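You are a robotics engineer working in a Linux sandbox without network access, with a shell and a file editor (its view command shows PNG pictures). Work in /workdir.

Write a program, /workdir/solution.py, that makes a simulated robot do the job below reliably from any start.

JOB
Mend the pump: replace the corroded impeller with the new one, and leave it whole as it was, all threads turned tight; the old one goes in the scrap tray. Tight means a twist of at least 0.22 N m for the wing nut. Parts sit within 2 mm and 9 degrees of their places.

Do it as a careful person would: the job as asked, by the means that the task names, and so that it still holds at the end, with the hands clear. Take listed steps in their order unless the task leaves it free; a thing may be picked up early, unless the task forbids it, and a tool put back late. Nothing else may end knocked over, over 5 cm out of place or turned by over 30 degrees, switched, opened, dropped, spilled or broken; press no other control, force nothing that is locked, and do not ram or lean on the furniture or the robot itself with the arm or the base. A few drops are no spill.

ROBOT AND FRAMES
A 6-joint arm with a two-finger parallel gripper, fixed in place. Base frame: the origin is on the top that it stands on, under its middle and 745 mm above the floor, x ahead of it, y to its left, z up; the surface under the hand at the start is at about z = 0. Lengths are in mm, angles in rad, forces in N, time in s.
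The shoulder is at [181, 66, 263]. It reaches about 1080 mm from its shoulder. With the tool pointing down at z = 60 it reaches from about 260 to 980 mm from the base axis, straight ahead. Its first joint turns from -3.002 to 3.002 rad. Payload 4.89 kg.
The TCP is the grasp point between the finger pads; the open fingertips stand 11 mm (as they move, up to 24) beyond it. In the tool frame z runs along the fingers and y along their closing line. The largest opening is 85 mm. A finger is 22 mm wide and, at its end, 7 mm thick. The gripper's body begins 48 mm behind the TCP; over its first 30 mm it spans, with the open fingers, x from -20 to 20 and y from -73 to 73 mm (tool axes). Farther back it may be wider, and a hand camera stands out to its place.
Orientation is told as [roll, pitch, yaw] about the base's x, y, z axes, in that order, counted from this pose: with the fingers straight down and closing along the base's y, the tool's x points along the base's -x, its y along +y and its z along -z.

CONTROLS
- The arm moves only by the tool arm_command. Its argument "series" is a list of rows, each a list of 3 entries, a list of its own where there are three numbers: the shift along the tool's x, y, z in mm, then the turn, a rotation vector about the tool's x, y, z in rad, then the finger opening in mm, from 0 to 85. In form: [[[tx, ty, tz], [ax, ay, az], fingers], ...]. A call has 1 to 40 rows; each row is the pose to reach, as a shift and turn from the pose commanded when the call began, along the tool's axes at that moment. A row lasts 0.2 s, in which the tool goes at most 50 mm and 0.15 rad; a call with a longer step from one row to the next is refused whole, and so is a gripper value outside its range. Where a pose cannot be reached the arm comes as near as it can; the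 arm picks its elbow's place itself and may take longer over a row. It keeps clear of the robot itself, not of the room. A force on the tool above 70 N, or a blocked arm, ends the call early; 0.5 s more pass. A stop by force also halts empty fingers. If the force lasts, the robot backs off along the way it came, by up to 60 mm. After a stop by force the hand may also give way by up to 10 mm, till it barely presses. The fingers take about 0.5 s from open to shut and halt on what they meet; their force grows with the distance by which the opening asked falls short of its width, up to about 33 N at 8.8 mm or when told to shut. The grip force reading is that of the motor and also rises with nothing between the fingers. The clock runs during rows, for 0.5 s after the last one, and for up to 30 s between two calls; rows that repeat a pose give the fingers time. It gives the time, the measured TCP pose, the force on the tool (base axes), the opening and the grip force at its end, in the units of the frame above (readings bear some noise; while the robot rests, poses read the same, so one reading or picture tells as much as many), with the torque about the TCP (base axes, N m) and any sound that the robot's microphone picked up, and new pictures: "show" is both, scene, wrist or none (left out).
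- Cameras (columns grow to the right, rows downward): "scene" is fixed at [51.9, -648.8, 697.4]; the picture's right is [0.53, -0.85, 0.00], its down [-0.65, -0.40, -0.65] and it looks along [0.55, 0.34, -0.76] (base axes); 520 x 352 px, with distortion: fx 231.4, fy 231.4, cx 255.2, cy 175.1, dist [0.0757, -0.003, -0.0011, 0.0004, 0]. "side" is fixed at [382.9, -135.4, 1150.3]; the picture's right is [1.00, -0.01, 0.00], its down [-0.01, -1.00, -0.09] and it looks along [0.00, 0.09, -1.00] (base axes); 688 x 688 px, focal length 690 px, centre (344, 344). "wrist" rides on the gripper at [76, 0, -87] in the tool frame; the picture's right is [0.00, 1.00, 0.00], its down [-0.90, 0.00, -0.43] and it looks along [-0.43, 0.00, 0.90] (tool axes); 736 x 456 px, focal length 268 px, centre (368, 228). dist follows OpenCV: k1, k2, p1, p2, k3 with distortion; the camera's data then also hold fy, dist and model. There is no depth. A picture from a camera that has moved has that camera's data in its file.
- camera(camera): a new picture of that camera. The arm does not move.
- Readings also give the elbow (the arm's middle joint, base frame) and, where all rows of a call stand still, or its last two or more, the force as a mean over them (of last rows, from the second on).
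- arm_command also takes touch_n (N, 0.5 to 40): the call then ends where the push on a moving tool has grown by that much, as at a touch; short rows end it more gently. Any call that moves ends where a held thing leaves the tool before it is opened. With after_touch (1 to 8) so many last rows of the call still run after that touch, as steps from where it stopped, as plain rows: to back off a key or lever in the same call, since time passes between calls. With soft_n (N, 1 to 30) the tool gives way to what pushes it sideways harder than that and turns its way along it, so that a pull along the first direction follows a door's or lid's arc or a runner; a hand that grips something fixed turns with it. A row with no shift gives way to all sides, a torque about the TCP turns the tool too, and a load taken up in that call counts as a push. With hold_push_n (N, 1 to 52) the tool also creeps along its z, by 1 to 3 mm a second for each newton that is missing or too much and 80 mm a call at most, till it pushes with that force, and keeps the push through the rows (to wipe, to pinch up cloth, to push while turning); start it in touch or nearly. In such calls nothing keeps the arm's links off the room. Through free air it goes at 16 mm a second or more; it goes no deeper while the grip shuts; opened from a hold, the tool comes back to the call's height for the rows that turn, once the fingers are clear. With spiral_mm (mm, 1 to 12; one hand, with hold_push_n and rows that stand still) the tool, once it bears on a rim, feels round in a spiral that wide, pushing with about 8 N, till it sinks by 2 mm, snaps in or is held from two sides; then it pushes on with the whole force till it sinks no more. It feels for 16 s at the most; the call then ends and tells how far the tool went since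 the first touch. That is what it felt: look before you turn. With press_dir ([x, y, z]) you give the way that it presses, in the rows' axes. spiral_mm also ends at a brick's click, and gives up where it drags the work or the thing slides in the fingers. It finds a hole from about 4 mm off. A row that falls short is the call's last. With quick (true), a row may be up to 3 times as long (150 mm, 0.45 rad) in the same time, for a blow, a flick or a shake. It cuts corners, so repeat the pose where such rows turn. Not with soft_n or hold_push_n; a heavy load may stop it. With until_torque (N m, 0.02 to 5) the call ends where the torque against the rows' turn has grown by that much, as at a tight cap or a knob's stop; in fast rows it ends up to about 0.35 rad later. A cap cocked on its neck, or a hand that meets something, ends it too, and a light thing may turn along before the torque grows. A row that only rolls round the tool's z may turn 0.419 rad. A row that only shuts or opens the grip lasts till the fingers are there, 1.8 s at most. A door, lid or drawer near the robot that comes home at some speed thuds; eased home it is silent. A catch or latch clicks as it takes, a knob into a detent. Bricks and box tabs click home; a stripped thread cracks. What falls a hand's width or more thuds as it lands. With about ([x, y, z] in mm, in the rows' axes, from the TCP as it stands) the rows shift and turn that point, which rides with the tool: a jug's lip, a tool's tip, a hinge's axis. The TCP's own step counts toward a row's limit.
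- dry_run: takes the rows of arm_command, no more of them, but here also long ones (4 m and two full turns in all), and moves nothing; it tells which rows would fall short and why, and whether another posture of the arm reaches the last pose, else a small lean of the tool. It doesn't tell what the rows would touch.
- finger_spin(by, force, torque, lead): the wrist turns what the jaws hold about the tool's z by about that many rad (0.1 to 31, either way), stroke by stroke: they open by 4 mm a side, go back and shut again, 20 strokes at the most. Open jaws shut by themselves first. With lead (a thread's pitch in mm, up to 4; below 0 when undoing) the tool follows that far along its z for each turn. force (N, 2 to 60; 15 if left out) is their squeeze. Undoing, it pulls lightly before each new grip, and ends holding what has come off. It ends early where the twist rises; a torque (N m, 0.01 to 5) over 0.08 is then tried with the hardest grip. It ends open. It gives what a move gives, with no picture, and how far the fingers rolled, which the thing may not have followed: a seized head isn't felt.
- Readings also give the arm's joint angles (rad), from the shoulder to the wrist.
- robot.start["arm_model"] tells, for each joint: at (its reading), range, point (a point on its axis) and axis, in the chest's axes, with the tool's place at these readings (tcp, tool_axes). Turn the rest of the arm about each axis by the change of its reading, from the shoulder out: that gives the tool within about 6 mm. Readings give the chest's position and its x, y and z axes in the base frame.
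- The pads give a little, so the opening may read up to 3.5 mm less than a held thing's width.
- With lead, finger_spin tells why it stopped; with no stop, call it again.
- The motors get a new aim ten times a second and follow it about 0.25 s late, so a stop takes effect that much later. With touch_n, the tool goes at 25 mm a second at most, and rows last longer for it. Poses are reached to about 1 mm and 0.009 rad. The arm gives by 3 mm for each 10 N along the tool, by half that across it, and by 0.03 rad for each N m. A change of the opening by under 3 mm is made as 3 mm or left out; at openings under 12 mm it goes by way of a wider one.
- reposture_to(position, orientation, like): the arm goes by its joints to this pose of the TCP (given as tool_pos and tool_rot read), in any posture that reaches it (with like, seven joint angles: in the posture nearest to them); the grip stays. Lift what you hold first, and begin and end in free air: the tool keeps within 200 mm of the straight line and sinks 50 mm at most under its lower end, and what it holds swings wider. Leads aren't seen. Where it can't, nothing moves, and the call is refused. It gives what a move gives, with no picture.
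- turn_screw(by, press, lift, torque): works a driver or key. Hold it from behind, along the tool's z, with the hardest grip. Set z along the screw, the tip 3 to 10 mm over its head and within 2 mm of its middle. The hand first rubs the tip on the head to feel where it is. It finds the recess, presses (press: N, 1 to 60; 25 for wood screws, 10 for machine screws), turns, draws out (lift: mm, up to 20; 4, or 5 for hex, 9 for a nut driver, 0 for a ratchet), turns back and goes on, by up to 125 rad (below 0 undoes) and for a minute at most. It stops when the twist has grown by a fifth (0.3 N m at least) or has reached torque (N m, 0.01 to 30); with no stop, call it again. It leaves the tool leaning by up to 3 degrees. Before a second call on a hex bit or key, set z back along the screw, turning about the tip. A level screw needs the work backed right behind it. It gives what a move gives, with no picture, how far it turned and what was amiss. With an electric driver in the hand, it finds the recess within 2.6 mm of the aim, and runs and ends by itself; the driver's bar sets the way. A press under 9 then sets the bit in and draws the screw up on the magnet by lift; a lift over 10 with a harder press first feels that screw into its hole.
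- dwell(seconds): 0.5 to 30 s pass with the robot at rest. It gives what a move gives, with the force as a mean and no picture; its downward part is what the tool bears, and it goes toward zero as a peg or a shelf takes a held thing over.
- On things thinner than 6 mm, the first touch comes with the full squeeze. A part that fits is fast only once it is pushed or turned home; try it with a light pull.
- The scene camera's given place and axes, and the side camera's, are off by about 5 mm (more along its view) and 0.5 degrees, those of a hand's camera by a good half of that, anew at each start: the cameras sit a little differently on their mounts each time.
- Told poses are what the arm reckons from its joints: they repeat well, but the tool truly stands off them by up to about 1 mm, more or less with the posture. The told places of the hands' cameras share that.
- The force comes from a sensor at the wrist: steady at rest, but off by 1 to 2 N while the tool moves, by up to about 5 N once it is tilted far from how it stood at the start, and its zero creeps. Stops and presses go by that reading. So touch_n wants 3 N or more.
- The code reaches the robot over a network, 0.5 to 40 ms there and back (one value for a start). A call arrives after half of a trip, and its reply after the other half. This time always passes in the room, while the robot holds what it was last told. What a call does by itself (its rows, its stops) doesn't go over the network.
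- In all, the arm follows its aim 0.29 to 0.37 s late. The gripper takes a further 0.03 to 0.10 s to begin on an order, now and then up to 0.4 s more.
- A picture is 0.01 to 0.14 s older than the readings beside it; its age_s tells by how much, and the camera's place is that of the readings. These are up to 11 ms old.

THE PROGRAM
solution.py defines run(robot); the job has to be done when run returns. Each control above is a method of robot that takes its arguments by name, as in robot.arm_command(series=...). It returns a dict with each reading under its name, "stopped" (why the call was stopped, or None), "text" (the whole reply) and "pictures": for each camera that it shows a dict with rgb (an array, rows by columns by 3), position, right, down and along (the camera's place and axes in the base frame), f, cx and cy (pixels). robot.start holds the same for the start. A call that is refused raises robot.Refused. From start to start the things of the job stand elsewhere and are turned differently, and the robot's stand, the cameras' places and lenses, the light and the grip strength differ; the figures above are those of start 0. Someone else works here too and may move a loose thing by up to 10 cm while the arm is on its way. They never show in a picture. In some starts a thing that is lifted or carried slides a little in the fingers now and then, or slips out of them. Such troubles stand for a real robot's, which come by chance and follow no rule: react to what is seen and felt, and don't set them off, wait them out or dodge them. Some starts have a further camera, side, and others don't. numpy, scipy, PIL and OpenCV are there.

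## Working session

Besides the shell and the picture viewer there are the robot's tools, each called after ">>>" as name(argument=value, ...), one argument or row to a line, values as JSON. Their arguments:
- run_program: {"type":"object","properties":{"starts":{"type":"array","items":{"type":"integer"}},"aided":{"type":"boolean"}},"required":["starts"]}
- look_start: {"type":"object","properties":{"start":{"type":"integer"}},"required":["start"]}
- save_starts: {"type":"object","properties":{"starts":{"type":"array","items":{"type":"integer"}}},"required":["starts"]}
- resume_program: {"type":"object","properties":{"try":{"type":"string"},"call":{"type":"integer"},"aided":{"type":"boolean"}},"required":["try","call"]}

Start 0 reads:
time_s: 0.0
tool_pos: [392.9, -333.0, 368.5]
tool_rot: [0.0, 0.0, 0.002]
ft_force: [0.0, 0.0, 0.0]
torque: [0.0, 0.0, 0.0]
width: 85.3
finger_force: 0.1
joint angles: [-1.073, -0.077, 0.0, 1.845, 1.766, 1.571, -1.075]
elbow: [50.0, 31.9, 687.0]
chest position: [-0.1, 0.0, 263.1]
chest axes: [[1.0, 0.0, 0.0], [0.0, 1.0, 0.0], [0.0, 0.0, 1.0]]
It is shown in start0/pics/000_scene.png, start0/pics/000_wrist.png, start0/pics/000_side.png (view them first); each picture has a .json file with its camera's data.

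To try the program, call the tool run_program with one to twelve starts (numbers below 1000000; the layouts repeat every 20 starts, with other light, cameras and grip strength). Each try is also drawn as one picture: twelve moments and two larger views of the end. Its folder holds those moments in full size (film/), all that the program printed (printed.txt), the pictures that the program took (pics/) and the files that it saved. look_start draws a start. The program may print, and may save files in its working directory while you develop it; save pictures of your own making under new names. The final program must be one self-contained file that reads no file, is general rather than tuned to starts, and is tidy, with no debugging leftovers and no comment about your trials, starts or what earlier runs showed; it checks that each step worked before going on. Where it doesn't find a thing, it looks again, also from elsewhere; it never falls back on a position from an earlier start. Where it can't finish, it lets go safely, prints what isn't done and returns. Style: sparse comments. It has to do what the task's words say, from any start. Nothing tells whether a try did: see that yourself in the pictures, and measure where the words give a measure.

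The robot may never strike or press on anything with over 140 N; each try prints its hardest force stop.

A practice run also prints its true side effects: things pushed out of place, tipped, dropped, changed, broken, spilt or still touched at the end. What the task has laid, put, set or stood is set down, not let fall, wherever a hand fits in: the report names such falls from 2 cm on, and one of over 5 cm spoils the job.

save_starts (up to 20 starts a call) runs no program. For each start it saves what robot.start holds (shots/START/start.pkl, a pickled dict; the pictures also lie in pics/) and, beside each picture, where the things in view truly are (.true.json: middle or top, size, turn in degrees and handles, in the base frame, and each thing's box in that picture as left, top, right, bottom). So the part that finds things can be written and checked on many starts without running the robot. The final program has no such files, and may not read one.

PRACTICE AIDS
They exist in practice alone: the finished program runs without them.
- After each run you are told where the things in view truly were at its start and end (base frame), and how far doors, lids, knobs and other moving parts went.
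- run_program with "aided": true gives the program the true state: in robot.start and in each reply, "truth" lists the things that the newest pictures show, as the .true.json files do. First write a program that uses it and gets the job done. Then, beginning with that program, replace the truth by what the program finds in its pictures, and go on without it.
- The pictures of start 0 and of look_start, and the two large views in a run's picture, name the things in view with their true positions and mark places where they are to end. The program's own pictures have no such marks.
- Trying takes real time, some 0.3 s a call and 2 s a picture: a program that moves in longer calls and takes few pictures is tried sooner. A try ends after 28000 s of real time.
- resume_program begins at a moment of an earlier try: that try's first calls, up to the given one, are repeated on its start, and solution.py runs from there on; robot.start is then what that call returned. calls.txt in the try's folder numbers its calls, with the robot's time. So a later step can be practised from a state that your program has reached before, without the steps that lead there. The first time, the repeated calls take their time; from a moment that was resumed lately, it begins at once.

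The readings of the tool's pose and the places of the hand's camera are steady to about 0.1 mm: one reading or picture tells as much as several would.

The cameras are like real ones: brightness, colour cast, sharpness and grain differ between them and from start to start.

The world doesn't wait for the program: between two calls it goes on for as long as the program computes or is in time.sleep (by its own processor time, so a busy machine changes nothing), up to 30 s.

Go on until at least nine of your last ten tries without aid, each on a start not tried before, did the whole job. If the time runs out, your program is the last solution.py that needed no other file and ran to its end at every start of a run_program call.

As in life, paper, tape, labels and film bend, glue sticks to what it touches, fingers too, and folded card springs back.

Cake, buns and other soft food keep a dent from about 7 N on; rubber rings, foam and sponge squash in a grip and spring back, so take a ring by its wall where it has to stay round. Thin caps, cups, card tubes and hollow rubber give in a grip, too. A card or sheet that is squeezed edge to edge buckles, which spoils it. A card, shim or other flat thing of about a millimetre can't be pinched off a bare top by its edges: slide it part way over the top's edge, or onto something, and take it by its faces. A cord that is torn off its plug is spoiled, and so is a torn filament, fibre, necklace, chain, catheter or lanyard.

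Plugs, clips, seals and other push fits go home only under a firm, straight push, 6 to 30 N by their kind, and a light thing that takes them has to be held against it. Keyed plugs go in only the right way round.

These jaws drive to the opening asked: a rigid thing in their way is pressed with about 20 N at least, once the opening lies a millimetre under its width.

```bash
cd /workdir; ls -laR . | head -50; cat start0/pics/*.json; nproc; free -g; python3 -c "import cv2, scipy, numpy; print(cv2.__version__, scipy.__version__, numpy.__version__)"; pip list 2>/dev/null
```

```text
.:
total 16
drwxr-xr-x  4 agent agent 4096 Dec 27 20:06 .
drwxr-xr-x 22 root  root  4096 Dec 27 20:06 ..
drwxr-xr-x  2 agent agent 4096 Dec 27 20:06 pics
drwxr-xr-x  3 agent agent 4096 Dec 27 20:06 start0

./pics:
total 8
drwxr-xr-x 2 agent agent 4096 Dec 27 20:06 .
drwxr-xr-x 4 agent agent 4096 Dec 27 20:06 ..

./start0:
total 12
drwxr-xr-x 3 agent agent 4096 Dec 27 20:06 .
drwxr-xr-x 4 agent agent 4096 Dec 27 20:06 ..
drwxr-xr-x 2 agent agent 4096 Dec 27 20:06 pics

./start0/pics:
total 1344
drwxr-xr-x 2 agent agent   4096 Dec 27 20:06 .
drwxr-xr-x 3 agent agent   4096 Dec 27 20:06 ..
-rw-r--r-- 1 agent agent    272 Jan  1  1970 000_scene.json
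-rw-r--r-- 1 agent agent 227737 Jan  1  1970 000_scene.png
-rw-r--r-- 1 agent agent    197 Jan  1  1970 000_side.json
-rw-r--r-- 1 agent agent 632899 Jan  1  1970 000_side.png
-rw-r--r-- 1 agent agent    192 Jan  1  1970 000_wrist.json
-rw-r--r-- 1 agent agent 488523 Jan  1  1970 000_wrist.png
{"position": [51.9, -648.8, 697.4], "right": [0.5293, -0.8485, 0.0], "down": [-0.6461, -0.4031, -0.6481], "along": [0.5499, 0.343, -0.7615], "f": 231.4, "cx": 255.2, "cy": 175.1, "fy": 231.4, "dist": [0.0757, -0.003, -0.0011, 0.0004, 0], "model": "radial", "age_s": 0.122}{"position": [382.9, -135.4, 1150.3], "right": [0.9999, -0.0131, 0.0], "down": [-0.0131, -0.9958, -0.0909], "along": [0.0012, 0.0909, -0.9959], "f": 689.5, "cx": 344.0, "cy": 344.0, "age_s": 0.119}{"position": [316.2, -333.4, 454.7], "right": [-0.0007, 1.0, -0.0001], "down": [0.9023, 0.0007, 0.431], "along": [0.431, 0.0002, -0.9023], "f": 267.6, "cx": 368.0, "cy": 228.0, "age_s": 0.026}2
               total        used        free      shared  buff/cache   available
Mem:               3           0           3           0           0           3
Swap:              0           0           0
4.12.0 1.16.1 2.3.5
```

View /workdir/start0/pics/000_scene.png

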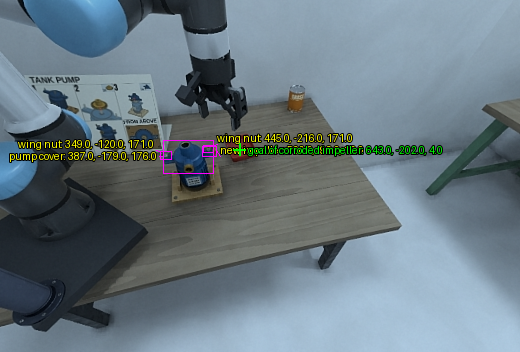

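View /workdir/start0/pics/000_wrist.png

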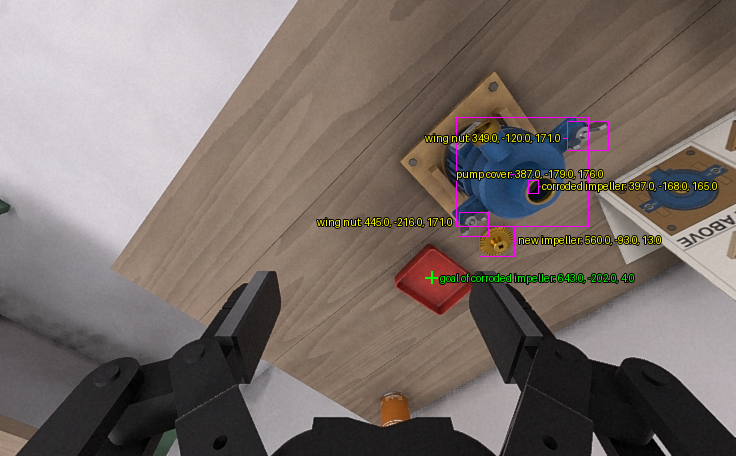

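View /workdir/start0/pics/000_side.png

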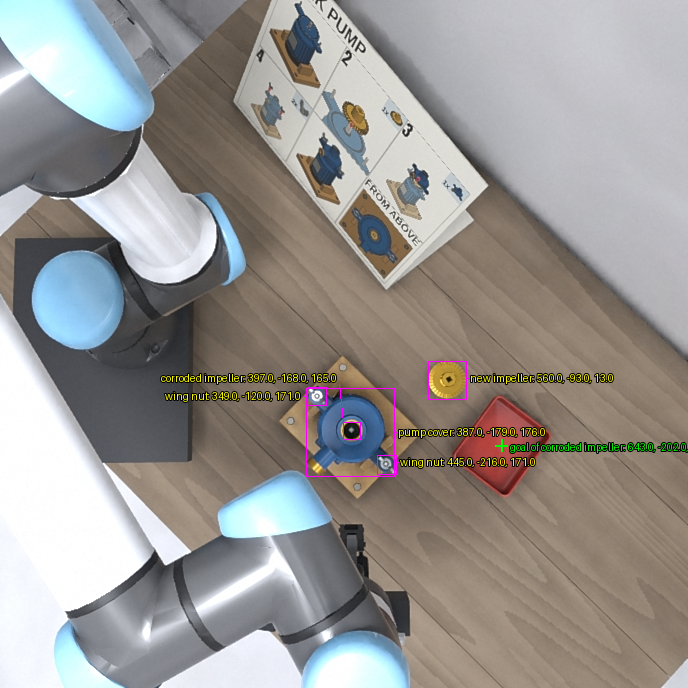

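>>> save_starts(
  starts=[0,1,2,3,4,5,6,7,8,9,10,11,12,13,14,15,16,17,18,19],
)

```text
shots/0: start.pkl, pics/000_scene.true.json, pics/000_wrist.true.json, pics/000_side.true.json
shots/1: start.pkl, pics/000_scene.true.json, pics/000_wrist.true.json, pics/000_side.true.json
shots/2: start.pkl, pics/000_scene.true.json, pics/000_wrist.true.json, pics/000_side.true.json
shots/3: start.pkl, pics/000_scene.true.json, pics/000_wrist.true.json, pics/000_side.true.json
shots/4: start.pkl, pics/000_scene.true.json, pics/000_wrist.true.json, pics/000_side.true.json
shots/5: start.pkl, pics/000_scene.true.json, pics/000_wrist.true.json, pics/000_side.true.json
shots/6: start.pkl, pics/000_scene.true.json, pics/000_wrist.true.json, pics/000_side.true.json
shots/7: start.pkl, pics/000_scene.true.json, pics/000_wrist.true.json, pics/000_side.true.json
shots/8: start.pkl, pics/000_scene.true.json, pics/000_wrist.true.json, pics/000_side.true.json
shots/9: start.pkl, pics/000_scene.true.json, pics/000_wrist.true.json, pics/000_side.true.json
shots/10: start.pkl, pics/000_scene.true.json, pics/000_wrist.true.json, pics/000_side.true.json
shots/11: start.pkl, pics/000_scene.true.json, pics/000_wrist.true.json, pics/000_side.true.json
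shots/12: start.pkl, pics/000_scene.true.json, pics/000_wrist.true.json, pics/000_side.true.json
shots/13: start.pkl, pics/000_scene.true.json, pics/000_wrist.true.json, pics/000_side.true.json
shots/14: start.pkl, pics/000_scene.true.json, pics/000_wrist.true.json, pics/000_side.true.json
shots/15: start.pkl, pics/000_scene.true.json, pics/000_wrist.true.json, pics/000_side.true.json
shots/16: start.pkl, pics/000_scene.true.json, pics/000_wrist.true.json, pics/000_side.true.json
shots/17: start.pkl, pics/000_scene.true.json, pics/000_wrist.true.json, pics/000_side.true.json
shots/18: start.pkl, pics/000_scene.true.json, pics/000_wrist.true.json, pics/000_side.true.json
shots/19: start.pkl, pics/000_scene.true.json, pics/000_wrist.true.json, pics/000_side.true.json
```

```bash
cd /workdir; ls -R shots/0; for f in shots/0/pics/*.true.json; do echo $f; cat $f; echo; done; python3 -c "
import pickle
d=pickle.load(open('shots/0/start.pkl','rb'))
for k,v in d.items():
    if k=='pictures':
        for c,p in v.items(): print(c,{a:(b if a!='rgb' else b.shape) for a,b in p.items()})
    else: print(k,repr(v))
"
```

```text
shots/0:
pics
start.pkl

shots/0/pics:
000_scene.json
000_scene.png
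000_scene.true.json
000_side.json
000_side.png
000_side.true.json
000_wrist.json
000_wrist.png
000_wrist.true.json
shots/0/pics/000_scene.true.json
{"time_s": 0.0, "things": [{"name": "new impeller", "centre": [560.0, -93.0, 13.0], "size": [62.0, 62.0, 25.0], "yaw": 31.0, "tilt": 0, "foot_top_z": [0.0, 25.0], "box": [202, 146, 216, 156]}, {"name": "pump cover", "centre": [387.0, -179.0, 176.0], "size": [160.0, 122.0, 52.0], "yaw": -45.0, "tilt": 0, "foot_top_z": [150.0, 202.0], "box": [163, 140, 213, 173]}, {"name": "wing nut", "centre": [349.0, -120.0, 171.0], "size": [34.0, 15.0, 22.0], "yaw": -45.0, "tilt": 0, "foot_top_z": [160.0, 182.0], "box": [160, 151, 171, 159]}, {"name": "wing nut", "centre": [445.0, -216.0, 171.0], "size": [34.0, 15.0, 22.0], "yaw": -45.0, "tilt": 0, "foot_top_z": [160.0, 182.0], "box": [203, 145, 213, 152]}, {"name": "corroded impeller", "centre": [397.0, -168.0, 165.0], "size": [62.0, 62.0, 25.0], "yaw": -45.0, "tilt": 0, "foot_top_z": [152.0, 177.0]}, {"name": "scrap tray inside", "top": [643.0, -202.0, 4.0], "size": [100.0, 120.0], "yaw": 142.0}]}
shots/0/pics/000_side.true.json
{"time_s": 0.0, "things": [{"name": "new impeller", "centre": [560.0, -93.0, 13.0], "size": [62.0, 62.0, 25.0], "yaw": 31.0, "tilt": 0, "foot_top_z": [0.0, 25.0], "box": [428, 361, 466, 399]}, {"name": "pump cover", "centre": [387.0, -179.0, 176.0], "size": [160.0, 122.0, 52.0], "yaw": -45.0, "tilt": 0, "foot_top_z": [150.0, 202.0], "box": [306, 388, 394, 476]}, {"name": "wing nut", "centre": [349.0, -120.0, 171.0], "size": [34.0, 15.0, 22.0], "yaw": -45.0, "tilt": 0, "foot_top_z": [160.0, 182.0], "box": [307, 387, 326, 405]}, {"name": "wing nut", "centre": [445.0, -216.0, 171.0], "size": [34.0, 15.0, 22.0], "yaw": -45.0, "tilt": 0, "foot_top_z": [160.0, 182.0], "box":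 [377, 455, 396, 474]}, {"name": "corroded impeller", "centre": [397.0, -168.0, 165.0], "size": [62.0, 62.0, 25.0], "yaw": -45.0, "tilt": 0, "foot_top_z": [152.0, 177.0], "box": [343, 422, 360, 439]}, {"name": "scrap tray inside", "top": [643.0, -202.0, 4.0], "size": [100.0, 120.0], "yaw": 142.0}]}
shots/0/pics/000_wrist.true.json
{"time_s": 0.0, "things": [{"name": "new impeller", "centre": [560.0, -93.0, 13.0], "size": [62.0, 62.0, 25.0], "yaw": 31.0, "tilt": 0, "foot_top_z": [0.0, 25.0], "box": [479, 226, 514, 256]}, {"name": "pump cover", "centre": [387.0, -179.0, 176.0], "size": [160.0, 122.0, 52.0], "yaw": -45.0, "tilt": 0, "foot_top_z": [150.0, 202.0], "box": [456, 117, 588, 226]}, {"name": "wing nut", "centre": [349.0, -120.0, 171.0], "size": [34.0, 15.0, 22.0], "yaw": -45.0, "tilt": 0, "foot_top_z": [160.0, 182.0], "box": [567, 121, 608, 150]}, {"name": "wing nut", "centre": [445.0, -216.0, 171.0], "size": [34.0, 15.0, 22.0], "yaw": -45.0, "tilt": 0, "foot_top_z": [160.0, 182.0], "box": [459, 212, 488, 236]}, {"name": "corroded impeller", "centre": [397.0, -168.0, 165.0], "size": [62.0, 62.0, 25.0], "yaw": -45.0, "tilt": 0, "foot_top_z": [152.0, 177.0], "box": [528, 180, 538, 193]}, {"name": "scrap tray inside", "top": [643.0, -202.0, 4.0], "size": [100.0, 120.0], "yaw": 142.0}]}
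stopped None
text 'time_s: 0.0\ntool_pos: [392.9, -333.0, 368.5]\ntool_rot: [0.0, 0.0, 0.002]\nft_force: [0.0, 0.0, 0.0]\ntorque: [0.0, 0.0, 0.0]\nwidth: 85.3\nfinger_force: 0.1\njoint angles: [-1.073, -0.077, 0.0, 1.845, 1.766, 1.571, -1.075]\nelbow: [50.0, 31.9, 687.0]\nchest position: [-0.1, 0.0, 263.1]\nchest axes: [[1.0, 0.0, 0.0], [0.0, 1.0, 0.0], [0.0, 0.0, 1.0]]'
time_s 0.0
tool_pos [392.9, -333.0, 368.5]
tool_rot [0.0, 0.0, 0.002]
ft_force [0.0, 0.0, 0.0]
torque [0.0, 0.0, 0.0]
width 85.3
finger_force 0.1
joint angles [-1.073, -0.077, 0.0, 1.845, 1.766, 1.571, -1.075]
elbow [50.0, 31.9, 687.0]
chest position [-0.1, 0.0, 263.1]
chest axes [[1.0, 0.0, 0.0], [0.0, 1.0, 0.0], [0.0, 0.0, 1.0]]
scene {'position': array([  51.9, -648.8,  697.4]), 'right': array([ 0.5293, -0.8485,  0.    ]), 'down': array([-0.6461, -0.4031, -0.6481]), 'along': array([ 0.5499,  0.343 , -0.7615]), 'f': 231.4, 'cx': 255.2, 'cy': 175.1, 'fy': 231.4, 'dist': array([ 0.0757, -0.003 , -0.0011,  0.0004,  0.    ]), 'model': 'radial', 'age_s': 0.122, 'rgb': (352, 520, 3)}
wrist {'position': array([ 316.2, -333.4,  454.7]), 'right': array([-7.e-04,  1.e+00, -1.e-04]), 'down': array([9.023e-01, 7.000e-04, 4.310e-01]), 'along': array([ 4.310e-01,  2.000e-04, -9.023e-01]), 'f': 267.6, 'cx': 368.0, 'cy': 228.0, 'age_s': 0.026, 'rgb': (456, 736, 3)}
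side {'position': array([ 382.9, -135.4, 1150.3]), 'right': array([ 0.9999, -0.0131,  0.    ]), 'down': array([-0.0131, -0.9958, -0.0909]), 'along': array([ 0.0012,  0.0909, -0.9959]), 'f': 689.5, 'cx': 344.0, 'cy': 344.0, 'age_s': 0.119, 'rgb': (688, 688, 3)}
arm_model {'at': [-1.07425, -0.07767, 0.0, 1.84411, 1.76592, 1.57045, -1.07582], 'range': [[-2.96706, 2.96706], [-1.65806, 1.95477], [0.0, 0.0], [0.03491, 2.86234], [-1.15192, 4.76475], [-2.96706, 2.96706], [-3.05433, 3.05433]], 'point': [[60.0, 0.0, 0.0], [181.3, 65.7, 0.0], [181.3, 65.7, 0.0], [50.5, 32.3, 423.8], [233.6, -305.8, 347.5], [345.3, -245.3, 347.5], [392.9, -333.1, 247.4]], 'axis': [[0.0, 0.0, 1.0], [0.8792, 0.4764, 0.0], [0.0, 0.0, 0.0], [0.8792, 0.4764, 0.0], [-0.8792, -0.4764, 0.0], [-0.4764, 0.8792, 0.0006], [-0.0001, 0.0007, -1.0]], 'slides': [False, False, False, False, False, False, False], 'tcp': [392.9, -333.0, 105.4], 'tool_axes': [[-1.0, -0.0015, 0.0001], [-0.0015, 1.0, 0.0007], [-0.0001, 0.0007, -1.0]]}
```

```bash
cd /workdir; python3 -c "
import pickle,json
for s in range(20):
    d=pickle.load(open(f'shots/{s}/start.pkl','rb'))
    print(s,d['tool_pos'],d['tool_rot'],list(d['pictures']), [ (p['rgb'].shape, p['f']) for p in d['pictures'].values()])
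    seen={}
    for c in ['side','wrist','scene']:
        try: t=json.load(open(f'shots/{s}/pics/000_{c}.true.json'))
        except: continue
        t=t if isinstance(t,list) else t.get('things',t)
        for o in t:
            k=(o['name'],str(o.get('middle',o.get('top'))))
            if k not in seen:
                seen[k]=1; print('   ',{a:b for a,b in o.items() if a!='box'})
" | head -150
```

```text
0 [392.9, -333.0, 368.5] [0.0, 0.0, 0.002] ['scene', 'wrist', 'side'] [((352, 520, 3), 231.4), ((456, 736, 3), 267.6), ((688, 688, 3), 689.5)]
    {'name': 'new impeller', 'centre': [560.0, -93.0, 13.0], 'size': [62.0, 62.0, 25.0], 'yaw': 31.0, 'tilt': 0, 'foot_top_z': [0.0, 25.0]}
    {'name': 'pump cover', 'centre': [387.0, -179.0, 176.0], 'size': [160.0, 122.0, 52.0], 'yaw': -45.0, 'tilt': 0, 'foot_top_z': [150.0, 202.0]}
    {'name': 'wing nut', 'centre': [349.0, -120.0, 171.0], 'size': [34.0, 15.0, 22.0], 'yaw': -45.0, 'tilt': 0, 'foot_top_z': [160.0, 182.0]}
    {'name': 'corroded impeller', 'centre': [397.0, -168.0, 165.0], 'size': [62.0, 62.0, 25.0], 'yaw': -45.0, 'tilt': 0, 'foot_top_z': [152.0, 177.0]}
    {'name': 'scrap tray inside', 'top': [643.0, -202.0, 4.0], 'size': [100.0, 120.0], 'yaw': 142.0}
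1 [516.7, -183.7, 382.5] [0.0, 0.0, -0.002] ['scene', 'wrist', 'side'] [((352, 520, 3), 225.0), ((456, 736, 3), 267.6), ((688, 688, 3), 945.1)]
    {'name': 'new impeller', 'centre': [460.0, -323.0, 13.0], 'size': [62.0, 62.0, 25.0], 'yaw': 34.0, 'tilt': 0, 'foot_top_z': [0.0, 25.0]}
    {'name': 'pump cover', 'centre': [316.0, -179.0, 176.0], 'size': [160.0, 122.0, 52.0], 'yaw': -45.0, 'tilt': 0, 'foot_top_z': [150.0, 202.0]}
    {'name': 'wing nut', 'centre': [279.0, -120.0, 171.0], 'size': [34.0, 15.0, 22.0], 'yaw': -45.0, 'tilt': 0, 'foot_top_z': [160.0, 182.0]}
    {'name': 'corroded impeller', 'centre': [327.0, -168.0, 165.0], 'size': [62.0, 62.0, 25.0], 'yaw': -45.0, 'tilt': 0, 'foot_top_z': [152.0, 177.0]}
    {'name': 'scrap tray inside', 'top': [629.0, -325.0, 4.0], 'size': [100.0, 120.0], 'yaw': -45.0}
    {'name': 'scrap tray', 'centre': [629.0, -325.0, 14.0], 'size': [110.0, 130.0, 28.0], 'yaw': -45.0, 'tilt': 0, 'foot_top_z': [0.0, 28.0]}
2 [84.6, -511.2, 423.4] [0.0, 0.0, 0.0] ['scene', 'wrist', 'side'] [((352, 520, 3), 244.2), ((456, 736, 3), 267.6), ((688, 688, 3), 664.5)]
    {'name': 'new impeller', 'centre': [618.0, -286.0, 13.0], 'size': [62.0, 62.0, 25.0], 'yaw': 178.0, 'tilt': 0, 'foot_top_z': [0.0, 25.0]}
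    {'name': 'pump cover', 'centre': [351.0, -356.0, 176.0], 'size': [160.0, 122.0, 52.0], 'yaw': -45.0, 'tilt': 0, 'foot_top_z': [150.0, 202.0]}
    {'name': 'wing nut', 'centre': [314.0, -297.0, 171.0], 'size': [34.0, 15.0, 22.0], 'yaw': -45.0, 'tilt': 0, 'foot_top_z': [160.0, 182.0]}
    {'name': 'corroded impeller', 'centre': [362.0, -345.0, 165.0], 'size': [62.0, 62.0, 25.0], 'yaw': -45.0, 'tilt': 0, 'foot_top_z': [152.0, 177.0]}
    {'name': 'scrap tray inside', 'top': [665.0, -502.0, 4.0], 'size': [100.0, 120.0], 'yaw': -45.0}
3 [460.0, -122.6, 362.7] [0.001, 0.002, 0.0] ['scene', 'wrist', 'side'] [((352, 520, 3), 195.6), ((456, 736, 3), 267.6), ((688, 688, 3), 716.4)]
    {'name': 'new impeller', 'centre': [410.0, -390.0, 13.0], 'size': [62.0, 62.0, 25.0], 'yaw': -150.0, 'tilt': 0, 'foot_top_z': [0.0, 25.0]}
    {'name': 'pump cover', 'centre': [245.0, -320.0, 176.0], 'size': [160.0, 122.0, 52.0], 'yaw': -45.0, 'tilt': 0, 'foot_top_z': [150.0, 202.0]}
    {'name': 'wing nut', 'centre': [208.0, -262.0, 171.0], 'size': [34.0, 15.0, 22.0], 'yaw': -45.0, 'tilt': 0, 'foot_top_z': [160.0, 182.0]}
    {'name': 'corroded impeller', 'centre': [256.0, -310.0, 165.0], 'size': [62.0, 62.0, 25.0], 'yaw': -45.0, 'tilt': 0, 'foot_top_z': [152.0, 177.0]}
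    {'name': 'scrap tray inside', 'top': [559.0, -467.0, 4.0], 'size': [100.0, 120.0], 'yaw': -45.0}
    {'name': 'pump leaflet', 'centre': [280.0, 164.0, 133.0], 'size': [420.0, 193.0, 265.0], 'yaw': -39.0, 'tilt': 0, 'foot_top_z': [0.0, 265.0]}
4 [566.5, 3.7, 363.5] [0.0, 0.0, 0.0] ['scene', 'wrist', 'side'] [((352, 520, 3), 258.4), ((456, 736, 3), 267.6), ((688, 688, 3), 553.4)]
    {'name': 'new impeller', 'centre': [473.0, -306.0, 13.0], 'size': [62.0, 62.0, 25.0], 'yaw': -54.0, 'tilt': 0, 'foot_top_z': [0.0, 25.0]}
    {'name': 'pump cover', 'centre': [281.0, -285.0, 176.0], 'size': [160.0, 122.0, 52.0], 'yaw': -45.0, 'tilt': 0, 'foot_top_z': [150.0, 202.0]}
    {'name': 'wing nut', 'centre': [243.0, -226.0, 171.0], 'size': [34.0, 15.0, 22.0], 'yaw': -45.0, 'tilt': 0, 'foot_top_z': [160.0, 182.0]}
    {'name': 'corroded impeller', 'centre': [291.0, -274.0, 165.0], 'size': [62.0, 62.0, 25.0], 'yaw': -45.0, 'tilt': 0, 'foot_top_z': [152.0, 177.0]}
    {'name': 'scrap tray inside', 'top': [594.0, -431.0, 4.0], 'size': [100.0, 120.0], 'yaw': -45.0}
5 [421.4, -368.8, 450.6] [0.0, 0.0, -0.002] ['scene', 'wrist', 'side'] [((352, 520, 3), 185.2), ((456, 736, 3), 267.6), ((688, 688, 3), 670.1)]
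    {'name': 'new impeller', 'centre': [675.0, -307.0, 13.0], 'size': [62.0, 62.0, 25.0], 'yaw': -150.0, 'tilt': 0, 'foot_top_z': [0.0, 25.0]}
    {'name': 'pump cover', 'centre': [422.0, -356.0, 176.0], 'size': [160.0, 122.0, 52.0], 'yaw': -45.0, 'tilt': 0, 'foot_top_z': [150.0, 202.0]}
    {'name': 'wing nut', 'centre': [385.0, -297.0, 171.0], 'size': [34.0, 15.0, 22.0], 'yaw': -45.0, 'tilt': 0, 'foot_top_z': [160.0, 182.0]}
    {'name': 'corroded impeller', 'centre': [433.0, -345.0, 165.0], 'size': [62.0, 62.0, 25.0], 'yaw': -45.0, 'tilt': 0, 'foot_top_z': [152.0, 177.0]}
    {'name': 'scrap tray inside', 'top': [643.0, -502.0, 4.0], 'size': [100.0, 120.0], 'yaw': 25.0}
6 [280.7, -433.4, 447.5] [0.0, 0.0, 0.0] ['scene', 'wrist', 'side'] [((352, 520, 3), 197.6), ((456, 736, 3), 267.6), ((688, 688, 3), 882.3)]
    {'name': 'new impeller', 'centre': [463.0, -218.0, 13.0], 'size': [62.0, 62.0, 25.0], 'yaw': -132.0, 'tilt': 0, 'foot_top_z': [0.0, 25.0]}
    {'name': 'pump cover', 'centre': [281.0, -214.0, 176.0], 'size': [160.0, 122.0, 52.0], 'yaw': -45.0, 'tilt': 0, 'foot_top_z': [150.0, 202.0]}
    {'name': 'wing nut', 'centre': [243.0, -156.0, 171.0], 'size': [34.0, 15.0, 22.0], 'yaw': -45.0, 'tilt': 0, 'foot_top_z': [160.0, 182.0]}
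    {'name': 'corroded impeller', 'centre': [291.0, -204.0, 165.0], 'size': [62.0, 62.0, 25.0], 'yaw': -45.0, 'tilt': 0, 'foot_top_z': [152.0, 177.0]}
    {'name': 'scrap tray inside', 'top': [537.0, -354.0, 4.0], 'size': [100.0, 120.0], 'yaw': 106.0}
7 [401.8, -474.7, 399.1] [0.0, 0.0, 0.0] ['scene', 'wrist', 'side'] [((352, 520, 3), 218.0), ((456, 736, 3), 267.6), ((688, 688, 3), 696.4)]
    {'name': 'new impeller', 'centre': [505.0, -475.0, 13.0], 'size': [62.0, 62.0, 25.0], 'yaw': -40.0, 'tilt': 0, 'foot_top_z': [0.0, 25.0]}
    {'name': 'pump cover', 'centre': [351.0, -356.0, 176.0], 'size': [160.0, 122.0, 52.0], 'yaw': -45.0, 'tilt': 0, 'foot_top_z': [150.0, 202.0]}
    {'name': 'wing nut', 'centre': [314.0, -297.0, 171.0], 'size': [34.0, 15.0, 22.0], 'yaw': -45.0, 'tilt': 0, 'foot_top_z': [160.0, 182.0]}
    {'name': 'corroded impeller', 'centre': [362.0, -345.0, 165.0], 'size': [62.0, 62.0, 25.0], 'yaw': -45.0, 'tilt': 0, 'foot_top_z': [152.0, 177.0]}
    {'name': 'scrap tray inside', 'top': [665.0, -502.0, 4.0], 'size': [100.0, 120.0], 'yaw': -45.0}
8 [536.9, -133.3, 411.7] [0.0, 0.0, 0.0] ['scene', 'wrist', 'side'] [((352, 520, 3), 206.6), ((456, 736, 3), 267.6), ((688, 688, 3), 839.9)]
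    {'name': 'new impeller', 'centre': [353.0, -374.0, 13.0], 'size': [62.0, 62.0, 25.0], 'yaw': -135.0, 'tilt': 0, 'foot_top_z': [0.0, 25.0]}
    {'name': 'pump cover', 'centre': [245.0, -250.0, 176.0], 'size': [160.0, 122.0, 52.0], 'yaw': -45.0, 'tilt': 0, 'foot_top_z': [150.0, 202.0]}
    {'name': 'wing nut', 'centre': [208.0, -191.0, 171.0], 'size': [34.0, 15.0, 22.0], 'yaw': -45.0, 'tilt': 0, 'foot_top_z': [160.0, 182.0]}
    {'name': 'corroded impeller', 'centre': [256.0, -239.0, 165.0], 'size': [62.0, 62.0, 25.0], 'yaw': -45.0, 'tilt': 0, 'foot_top_z': [152.0, 177.0]}
    {'name': 'scrap tray inside', 'top': [559.0, -396.0, 4.0], 'size': [100.0, 120.0], 'yaw': -45.0}
9 [496.9, -330.9, 394.0] [0.003, -0.002, 0.0] ['scene', 'wrist', 'side'] [((352, 520, 3), 176.3), ((456, 736, 3), 267.6), ((688, 688, 3), 945.1)]
    {'name': 'new impeller', 'centre': [481.0, -398.0, 13.0], 'size': [62.0, 62.0, 25.0], 'yaw': 55.0, 'tilt': 0, 'foot_top_z': [0.0, 25.0]}
    {'name': 'pump cover', 'centre': [316.0, -320.0, 176.0], 'size': [160.0, 122.0, 52.0], 'yaw': -45.0, 'tilt': 0, 'foot_top_z': [150.0, 202.0]}
    {'name': 'wing nut', 'centre': [279.0, -262.0, 171.0], 'size': [34.0, 15.0, 22.0], 'yaw': -45.0, 'tilt': 0, 'foot_top_z': [160.0, 182.0]}
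    {'name': 'corroded impeller', 'centre': [327.0, -310.0, 165.0], 'size': [62.0, 62.0, 25.0], 'yaw': -45.0, 'tilt': 0, 'foot_top_z': [152.0, 177.0]}
    {'name': 'scrap tray inside', 'top': [629.0, -467.0, 4.0], 'size': [100.0, 120.0], 'yaw': -45.0}
    {'name': 'scrap tray', 'centre': [629.0, -467.0, 14.0], 'size': [110.0, 130.0, 28.0], 'yaw': -45.0, 'tilt': 0, 'foot_top_z': [0.0, 28.0]}
10 [164.1, -412.7, 383.9] [0.0, 0.0, 0.0] ['scene', 'wrist', 'side'] [((352, 520, 3), 204.7), ((456, 736, 3), 267.6), ((688, 688, 3), 692.6)]
    {'name': 'new impeller', 'centre': [408.0, -413.0, 13.0], 'size': [62.0, 62.0, 25.0], 'yaw': -56.0, 'tilt': 0, 'foot_top_z': [0.0, 25.0]}
    {'name': 'pump cover', 'centre': [281.0, -285.0, 176.0], 'size': [160.0, 122.0, 52.0], 'yaw': -45.0, 'tilt': 0, 'foot_top_z': [150.0, 202.0]}
    {'name': 'wing nut', 'centre': [243.0, -226.0, 171.0], 'size': [34.0, 15.0, 22.0], 'yaw': -45.0, 'tilt': 0, 'foot_top_z': [160.0, 182.0]}
    {'name': 'corroded impeller', 'centre': [291.0, -274.0, 165.0], 'size': [62.0, 62.0, 25.0], 'yaw': -45.0, 'tilt': 0, 'foot_top_z': [152.0, 177.0]}
    {'name': 'scrap tray inside', 'top': [566.0, -359.0, 4.0], 'size': [100.0, 120.0], 'yaw': 90.0}
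11 [555.7, -19.9, 424.1] [0.0, -0.002, 0.0] ['scene', 'wrist', 'side'] [((352, 520, 3), 167.2), ((456, 736, 3), 267.6), ((688, 688, 3), 746.3)]
    {'name': 'new impeller', 'centre': [639.0, -296.0, 13.0], 'size': [62.0, 62.0, 25.0], 'yaw': -65.0, 'tilt': 0, 'foot_top_z': [0.0, 25.0]}
    {'name': 'pump cover', 'centre': [422.0, -285.0, 176.0], 'size': [160.0, 122.0, 52.0], 'yaw': -45.0, 'tilt': 0, 'foot_top_z': [150.0, 202.0]}
    {'name': 'wing nut', 'centre': [385.0, -226.0, 171.0], 'size': [34.0, 15.0, 22.0], 'yaw': -45.0, 'tilt': 0, 'foot_top_z': [160.0, 182.0]}
    {'name': 'corroded impeller', 'centre': [433.0, -274.0, 165.0], 'size': [62.0, 62.0, 25.0], 'yaw': -45.0, 'tilt': 0, 'foot_top_z': [152.0, 177.0]}
    {'name': 'scrap tray inside', 'top': [735.0, -431.0, 4.0], 'size': [100.0, 120.0], 'yaw': -45.0}
    {'name': 'pump leaflet', 'centre': [383.0, 162.0, 133.0], 'size': [420.0, 193.0, 265.0], 'yaw': -52.0, 'tilt': 0, 'foot_top_z': [0.0, 265.0]}
12 [476.9, -66.7, 426.7] [0.0, 0.0, 0.0] ['scene', 'wrist', 'side'] [((352, 520, 3), 229.6), ((456, 736, 3), 267.6), ((688, 688, 3), 945.1)]
    {'name': 'new impeller', 'centre': [450.0, -135.0, 13.0], 'size': [62.0, 62.0, 25.0], 'yaw': -66.0, 'tilt': 0, 'foot_top_z': [0.0, 25.0]}
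    {'name': 'pump cover', 'centre': [281.0, -144.0, 176.0], 'size': [160.0, 122.0, 52.0], 'yaw': -45.0, 'tilt': 0, 'foot_top_z': [150.0, 202.0]}
    {'name': 'wing nut', 'centre': [243.0, -85.0, 171.0], 'size': [34.0, 15.0, 22.0], 'yaw': -45.0, 'tilt': 0, 'foot_top_z': [160.0, 182.0]}
    {'name': 'corroded impeller', 'centre': [291.0, -133.0, 165.0], 'size': [62.0, 62.0, 25.0], 'yaw': -45.0, 'tilt': 0, 'foot_top_z': [152.0, 177.0]}
    {'name': 'scrap tray inside', 'top': [542.0, -285.0, 4.0], 'size': [100.0, 120.0], 'yaw': 168.0}
13 [115.7, -439.1, 401.7] [-0.002, -0.002, -0.002] ['scene', 'wrist', 'side'] [((352, 520, 3), 223.5), ((456, 736, 3), 267.6), ((688, 688, 3), 602.0)]
    {'name': 'new impeller', 'centre': [190.0, -701.0, 13.0], 'size': [62.0, 62.0, 25.0], 'yaw': -157.0, 'tilt': 0, 'foot_top_z': [0.0, 25.0]}
    {'name': 'pump cover', 'centre': [197.0, -500.0, 176.0], 'size': [160.0, 122.0, 52.0], 'yaw': -90.0, 'tilt': 0, 'foot_top_z': [150.0, 202.0]}
    {'name': 'wing nut', 'centre': [212.0, -432.0, 171.0], 'size': [34.0, 15.0, 22.0], 'yaw': -90.0, 'tilt': 0, 'foot_top_z': [160.0, 182.0]}
    {'name': 'corroded impeller', 'centre': [212.0, -500.0, 165.0], 'size': [62.0, 62.0, 25.0], 'yaw': -90.0, 'tilt': 0, 'foot_top_z': [152.0, 177.0]}
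    {'name': 'scrap tray inside', 'top': [351.0, -610.0, 4.0], 'size': [100.0, 120.0], 'yaw': -95.0}
14 [342.6, -316.8, 394.1] [0.0, 0.0, 0.0] ['scene', 'wrist', 'side'] [((352, 520, 3), 251.9), ((456, 736, 3), 267.6), ((688, 688, 3), 729.7)]
    {'name': 'new impeller', 'centre': [447.0, -341.0, 13.0], 'size': [62.0, 62.0, 25.0], 'yaw': -70.0, 'tilt': 0, 'foot_top_z': [0.0, 25.0]}
    {'name': 'pump cover', 'centre': [316.0, -179.0, 176.0], 'size': [160.0, 122.0, 52.0], 'yaw': -45.0, 'tilt': 0, 'foot_top_z': [150.0, 202.0]}
    {'name': 'wing nut', 'centre': [279.0, -120.0, 171.0], 'size': [34.0, 15.0, 22.0], 'yaw': -45.0, 'tilt': 0, 'foot_top_z': [160.0, 182.0]}
    {'name': 'corroded impeller', 'centre': [327.0, -168.0, 165.0], 'size': [62.0, 62.0, 25.0], 'yaw': -45.0, 'tilt': 0, 'foot_top_z': [152.0, 177.0]}
    {'name': 'scrap tray inside', 'top': [629.0, -325.0, 4.0], 'size': [100.0, 120.0], 'yaw': -45.0}
15 [265.6, -420.2, 399.9] [0.0, 0.0, 0.0] ['scene', 'wrist', 'side'] [((352, 520, 3), 185.8), ((456, 736, 3), 267.6), ((688, 688, 3), 660.8)]
    {'name': 'new impeller', 'centre': [126.0, -619.0, 13.0], 'size': [62.0, 62.0, 25.0], 'yaw': -114.0, 'tilt': 0, 'foot_top_z': [0.0, 25.0]}
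    {'name': 'pump cover', 'centre': [197.0, -500.0, 176.0], 'size': [160.0, 122.0, 52.0], 'yaw': -90.0, 'tilt': 0, 'foot_top_z': [150.0, 202.0]}
    {'name': 'wing nut', 'centre': [212.0, -432.0, 171.0], 'size': [34.0, 15.0, 22.0], 'yaw': -90.0, 'tilt': 0, 'foot_top_z': [160.0, 182.0]}
    {'name': 'corroded impeller', 'centre': [212.0, -500.0, 165.0], 'size': [62.0, 62.0, 25.0], 'yaw': -90.0, 'tilt': 0, 'foot_top_z': [152.0, 177.0]}
    {'name': 'scrap tray inside', 'top': [274.0, -667.0, 4.0], 'size': [100.0, 120.0], 'yaw': 7.0}
16 [-348.5, -692.7, 429.2] [0.0, 0.0, -0.002] ['scene', 'wrist', 'side'] [((352, 520, 3), 187.9), ((456, 736, 3), 267.6), ((688, 688, 3), 720.8)]
    {'name': 'new impeller', 'centre': [166.0, -649.0, 13.0], 'size': [62.0, 62.0, 25.0], 'yaw': -151.0, 'tilt': 0, 'foot_top_z': [0.0, 25.0]}
    {'name': 'pump cover', 'centre': [147.0, -450.0, 176.0], 'size': [160.0, 122.0, 52.0], 'yaw': -90.0, 'tilt': 0, 'foot_top_z': [150.0, 202.0]}
    {'name': 'wing nut', 'centre': [162.0, -382.0, 171.0], 'size': [34.0, 15.0, 22.0], 'yaw': -90.0, 'tilt': 0, 'foot_top_z': [160.0, 182.0]}
    {'name': 'corroded impeller', 'centre': [162.0, -450.0, 165.0], 'size': [62.0, 62.0, 25.0], 'yaw': -90.0, 'tilt': 0, 'foot_top_z': [152.0, 177.0]}
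    {'name': 'scrap tray inside', 'top': [265.0, -775.0, 4.0], 'size': [100.0, 120.0], 'yaw': -90.0}
17 [74.9, -547.3, 441.2] [0.0, 0.0, 0.0] ['scene', 'wrist', 'side'] [((352, 520, 3), 209.2), ((456, 736, 3), 267.6), ((688, 688, 3), 629.8)]
    {'name': 'new impeller', 'centre': [553.0, -243.0, 13.0], 'size': [62.0, 62.0, 25.0], 'yaw': 91.0, 'tilt': 0, 'foot_top_z': [0.0, 25.0]}
    {'name': 'pump cover', 'centre': [281.0, -285.0, 176.0], 'size': [160.0, 122.0, 52.0], 'yaw': -45.0, 'tilt': 0, 'foot_top_z': [150.0, 202.0]}
    {'name': 'wing nut', 'centre': [243.0, -226.0, 171.0], 'size': [34.0, 15.0, 22.0], 'yaw': -45.0, 'tilt': 0, 'foot_top_z': [160.0, 182.0]}
    {'name': 'corroded impeller', 'centre': [291.0, -274.0, 165.0], 'size': [62.0, 62.0, 25.0], 'yaw': -45.0, 'tilt': 0, 'foot_top_z': [152.0, 177.0]}
    {'name': 'scrap tray inside', 'top': [594.0, -431.0, 4.0], 'size': [100.0, 120.0], 'yaw': -45.0}
18 [458.6, -179.6, 381.4] [0.0, 0.0, 0.002] ['scene', 'wrist', 'side'] [((352, 520, 3), 239.6), ((456, 736, 3), 267.6), ((688, 688, 3), 761.4)]
    {'name': 'new impeller', 'centre': [495.0, -326.0, 13.0], 'size': [62.0, 62.0, 25.0], 'yaw': -173.0, 'tilt': 0, 'foot_top_z': [0.0, 25.0]}
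    {'name': 'pump cover', 'centre': [351.0, -214.0, 176.0], 'size': [160.0, 122.0, 52.0], 'yaw': -45.0, 'tilt': 0, 'foot_top_z': [150.0, 202.0]}
    {'name': 'wing nut', 'centre': [314.0, -156.0, 171.0], 'size': [34.0, 15.0, 22.0], 'yaw': -45.0, 'tilt': 0, 'foot_top_z': [160.0, 182.0]}
    {'name': 'corroded impeller', 'centre': [362.0, -204.0, 165.0], 'size': [62.0, 62.0, 25.0], 'yaw': -45.0, 'tilt': 0, 'foot_top_z': [152.0, 177.0]}
    {'name': 'scrap tray inside', 'top': [665.0, -361.0, 4.0], 'size': [100.0, 120.0], 'yaw': -45.0}
19 [124.8, -491.5, 383.6] [0.0, 0.0, 0.0] ['scene', 'wrist', 'side'] [((352, 520, 3), 186.8), ((456, 736, 3), 267.6), ((688, 688, 3), 586.1)]
    {'name': 'new impeller', 'centre': [476.0, -365.0, 13.0], 'size': [62.0, 62.0, 25.0], 'yaw': 24.0, 'tilt': 0, 'foot_top_z': [0.0, 25.0]}
    {'name': 'pump cover', 'centre': [351.0, -214.0, 176.0], 'size': [160.0, 122.0, 52.0], 'yaw': -45.0, 'tilt': 0, 'foot_top_z': [150.0, 202.0]}
    {'name': 'wing nut', 'centre': [314.0, -156.0, 171.0], 'size': [34.0, 15.0, 22.0], 'yaw': -45.0, 'tilt': 0, 'foot_top_z': [160.0, 182.0]}
    {'name': 'corroded impeller', 'centre': [362.0, -204.0, 165.0], 'size': [62.0, 62.0, 25.0], 'yaw': -45.0, 'tilt': 0, 'foot_top_z': [152.0, 177.0]}
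    {'name': 'scrap tray inside', 'top': [665.0, -361.0, 4.0], 'size': [100.0, 120.0], 'yaw': -45.0}
```

```bash
cd /workdir; mkdir -p v; cat > mont.py <<'E'
import sys, numpy as np
from PIL import Image, ImageDraw
def mont(files,out,cols,size=None,crop=None,labels=None):
    ims=[]
    for i,f in enumerate(files):
        im=Image.open(f).convert('RGB') if isinstance(f,str) else Image.fromarray(f)
        if crop: im=im.crop(crop)
        if size: im=im.resize(size,Image.LANCZOS)
        ImageDraw.Draw(im).text((3,3),str(labels[i]) if labels else (f[-28:] if isinstance(f,str) else str(i)),fill=(255,255,0))
        ims.append(im)
    w=max(i.size[0] for i in ims);h=max(i.size[1] for i in ims)
    rows=(len(ims)+cols-1)//cols
    M=Image.new('RGB',(w*cols,h*rows))
    for i,im in enumerate(ims): M.paste(im,((i%cols)*w,(i//cols)*h))
    M.save(out)
E
python3 -c "
from mont import *
mont([f'shots/{s}/pics/000_side.png' for s in range(20)],'v/side.png',5,(400,400))
mont([f'shots/{s}/pics/000_scene.png' for s in range(20)],'v/scene.png',4)
mont([f'shots/{s}/pics/000_wrist.png' for s in range(20)],'v/wrist.png',4,(490,304))
"
```

```text
(no output)
```

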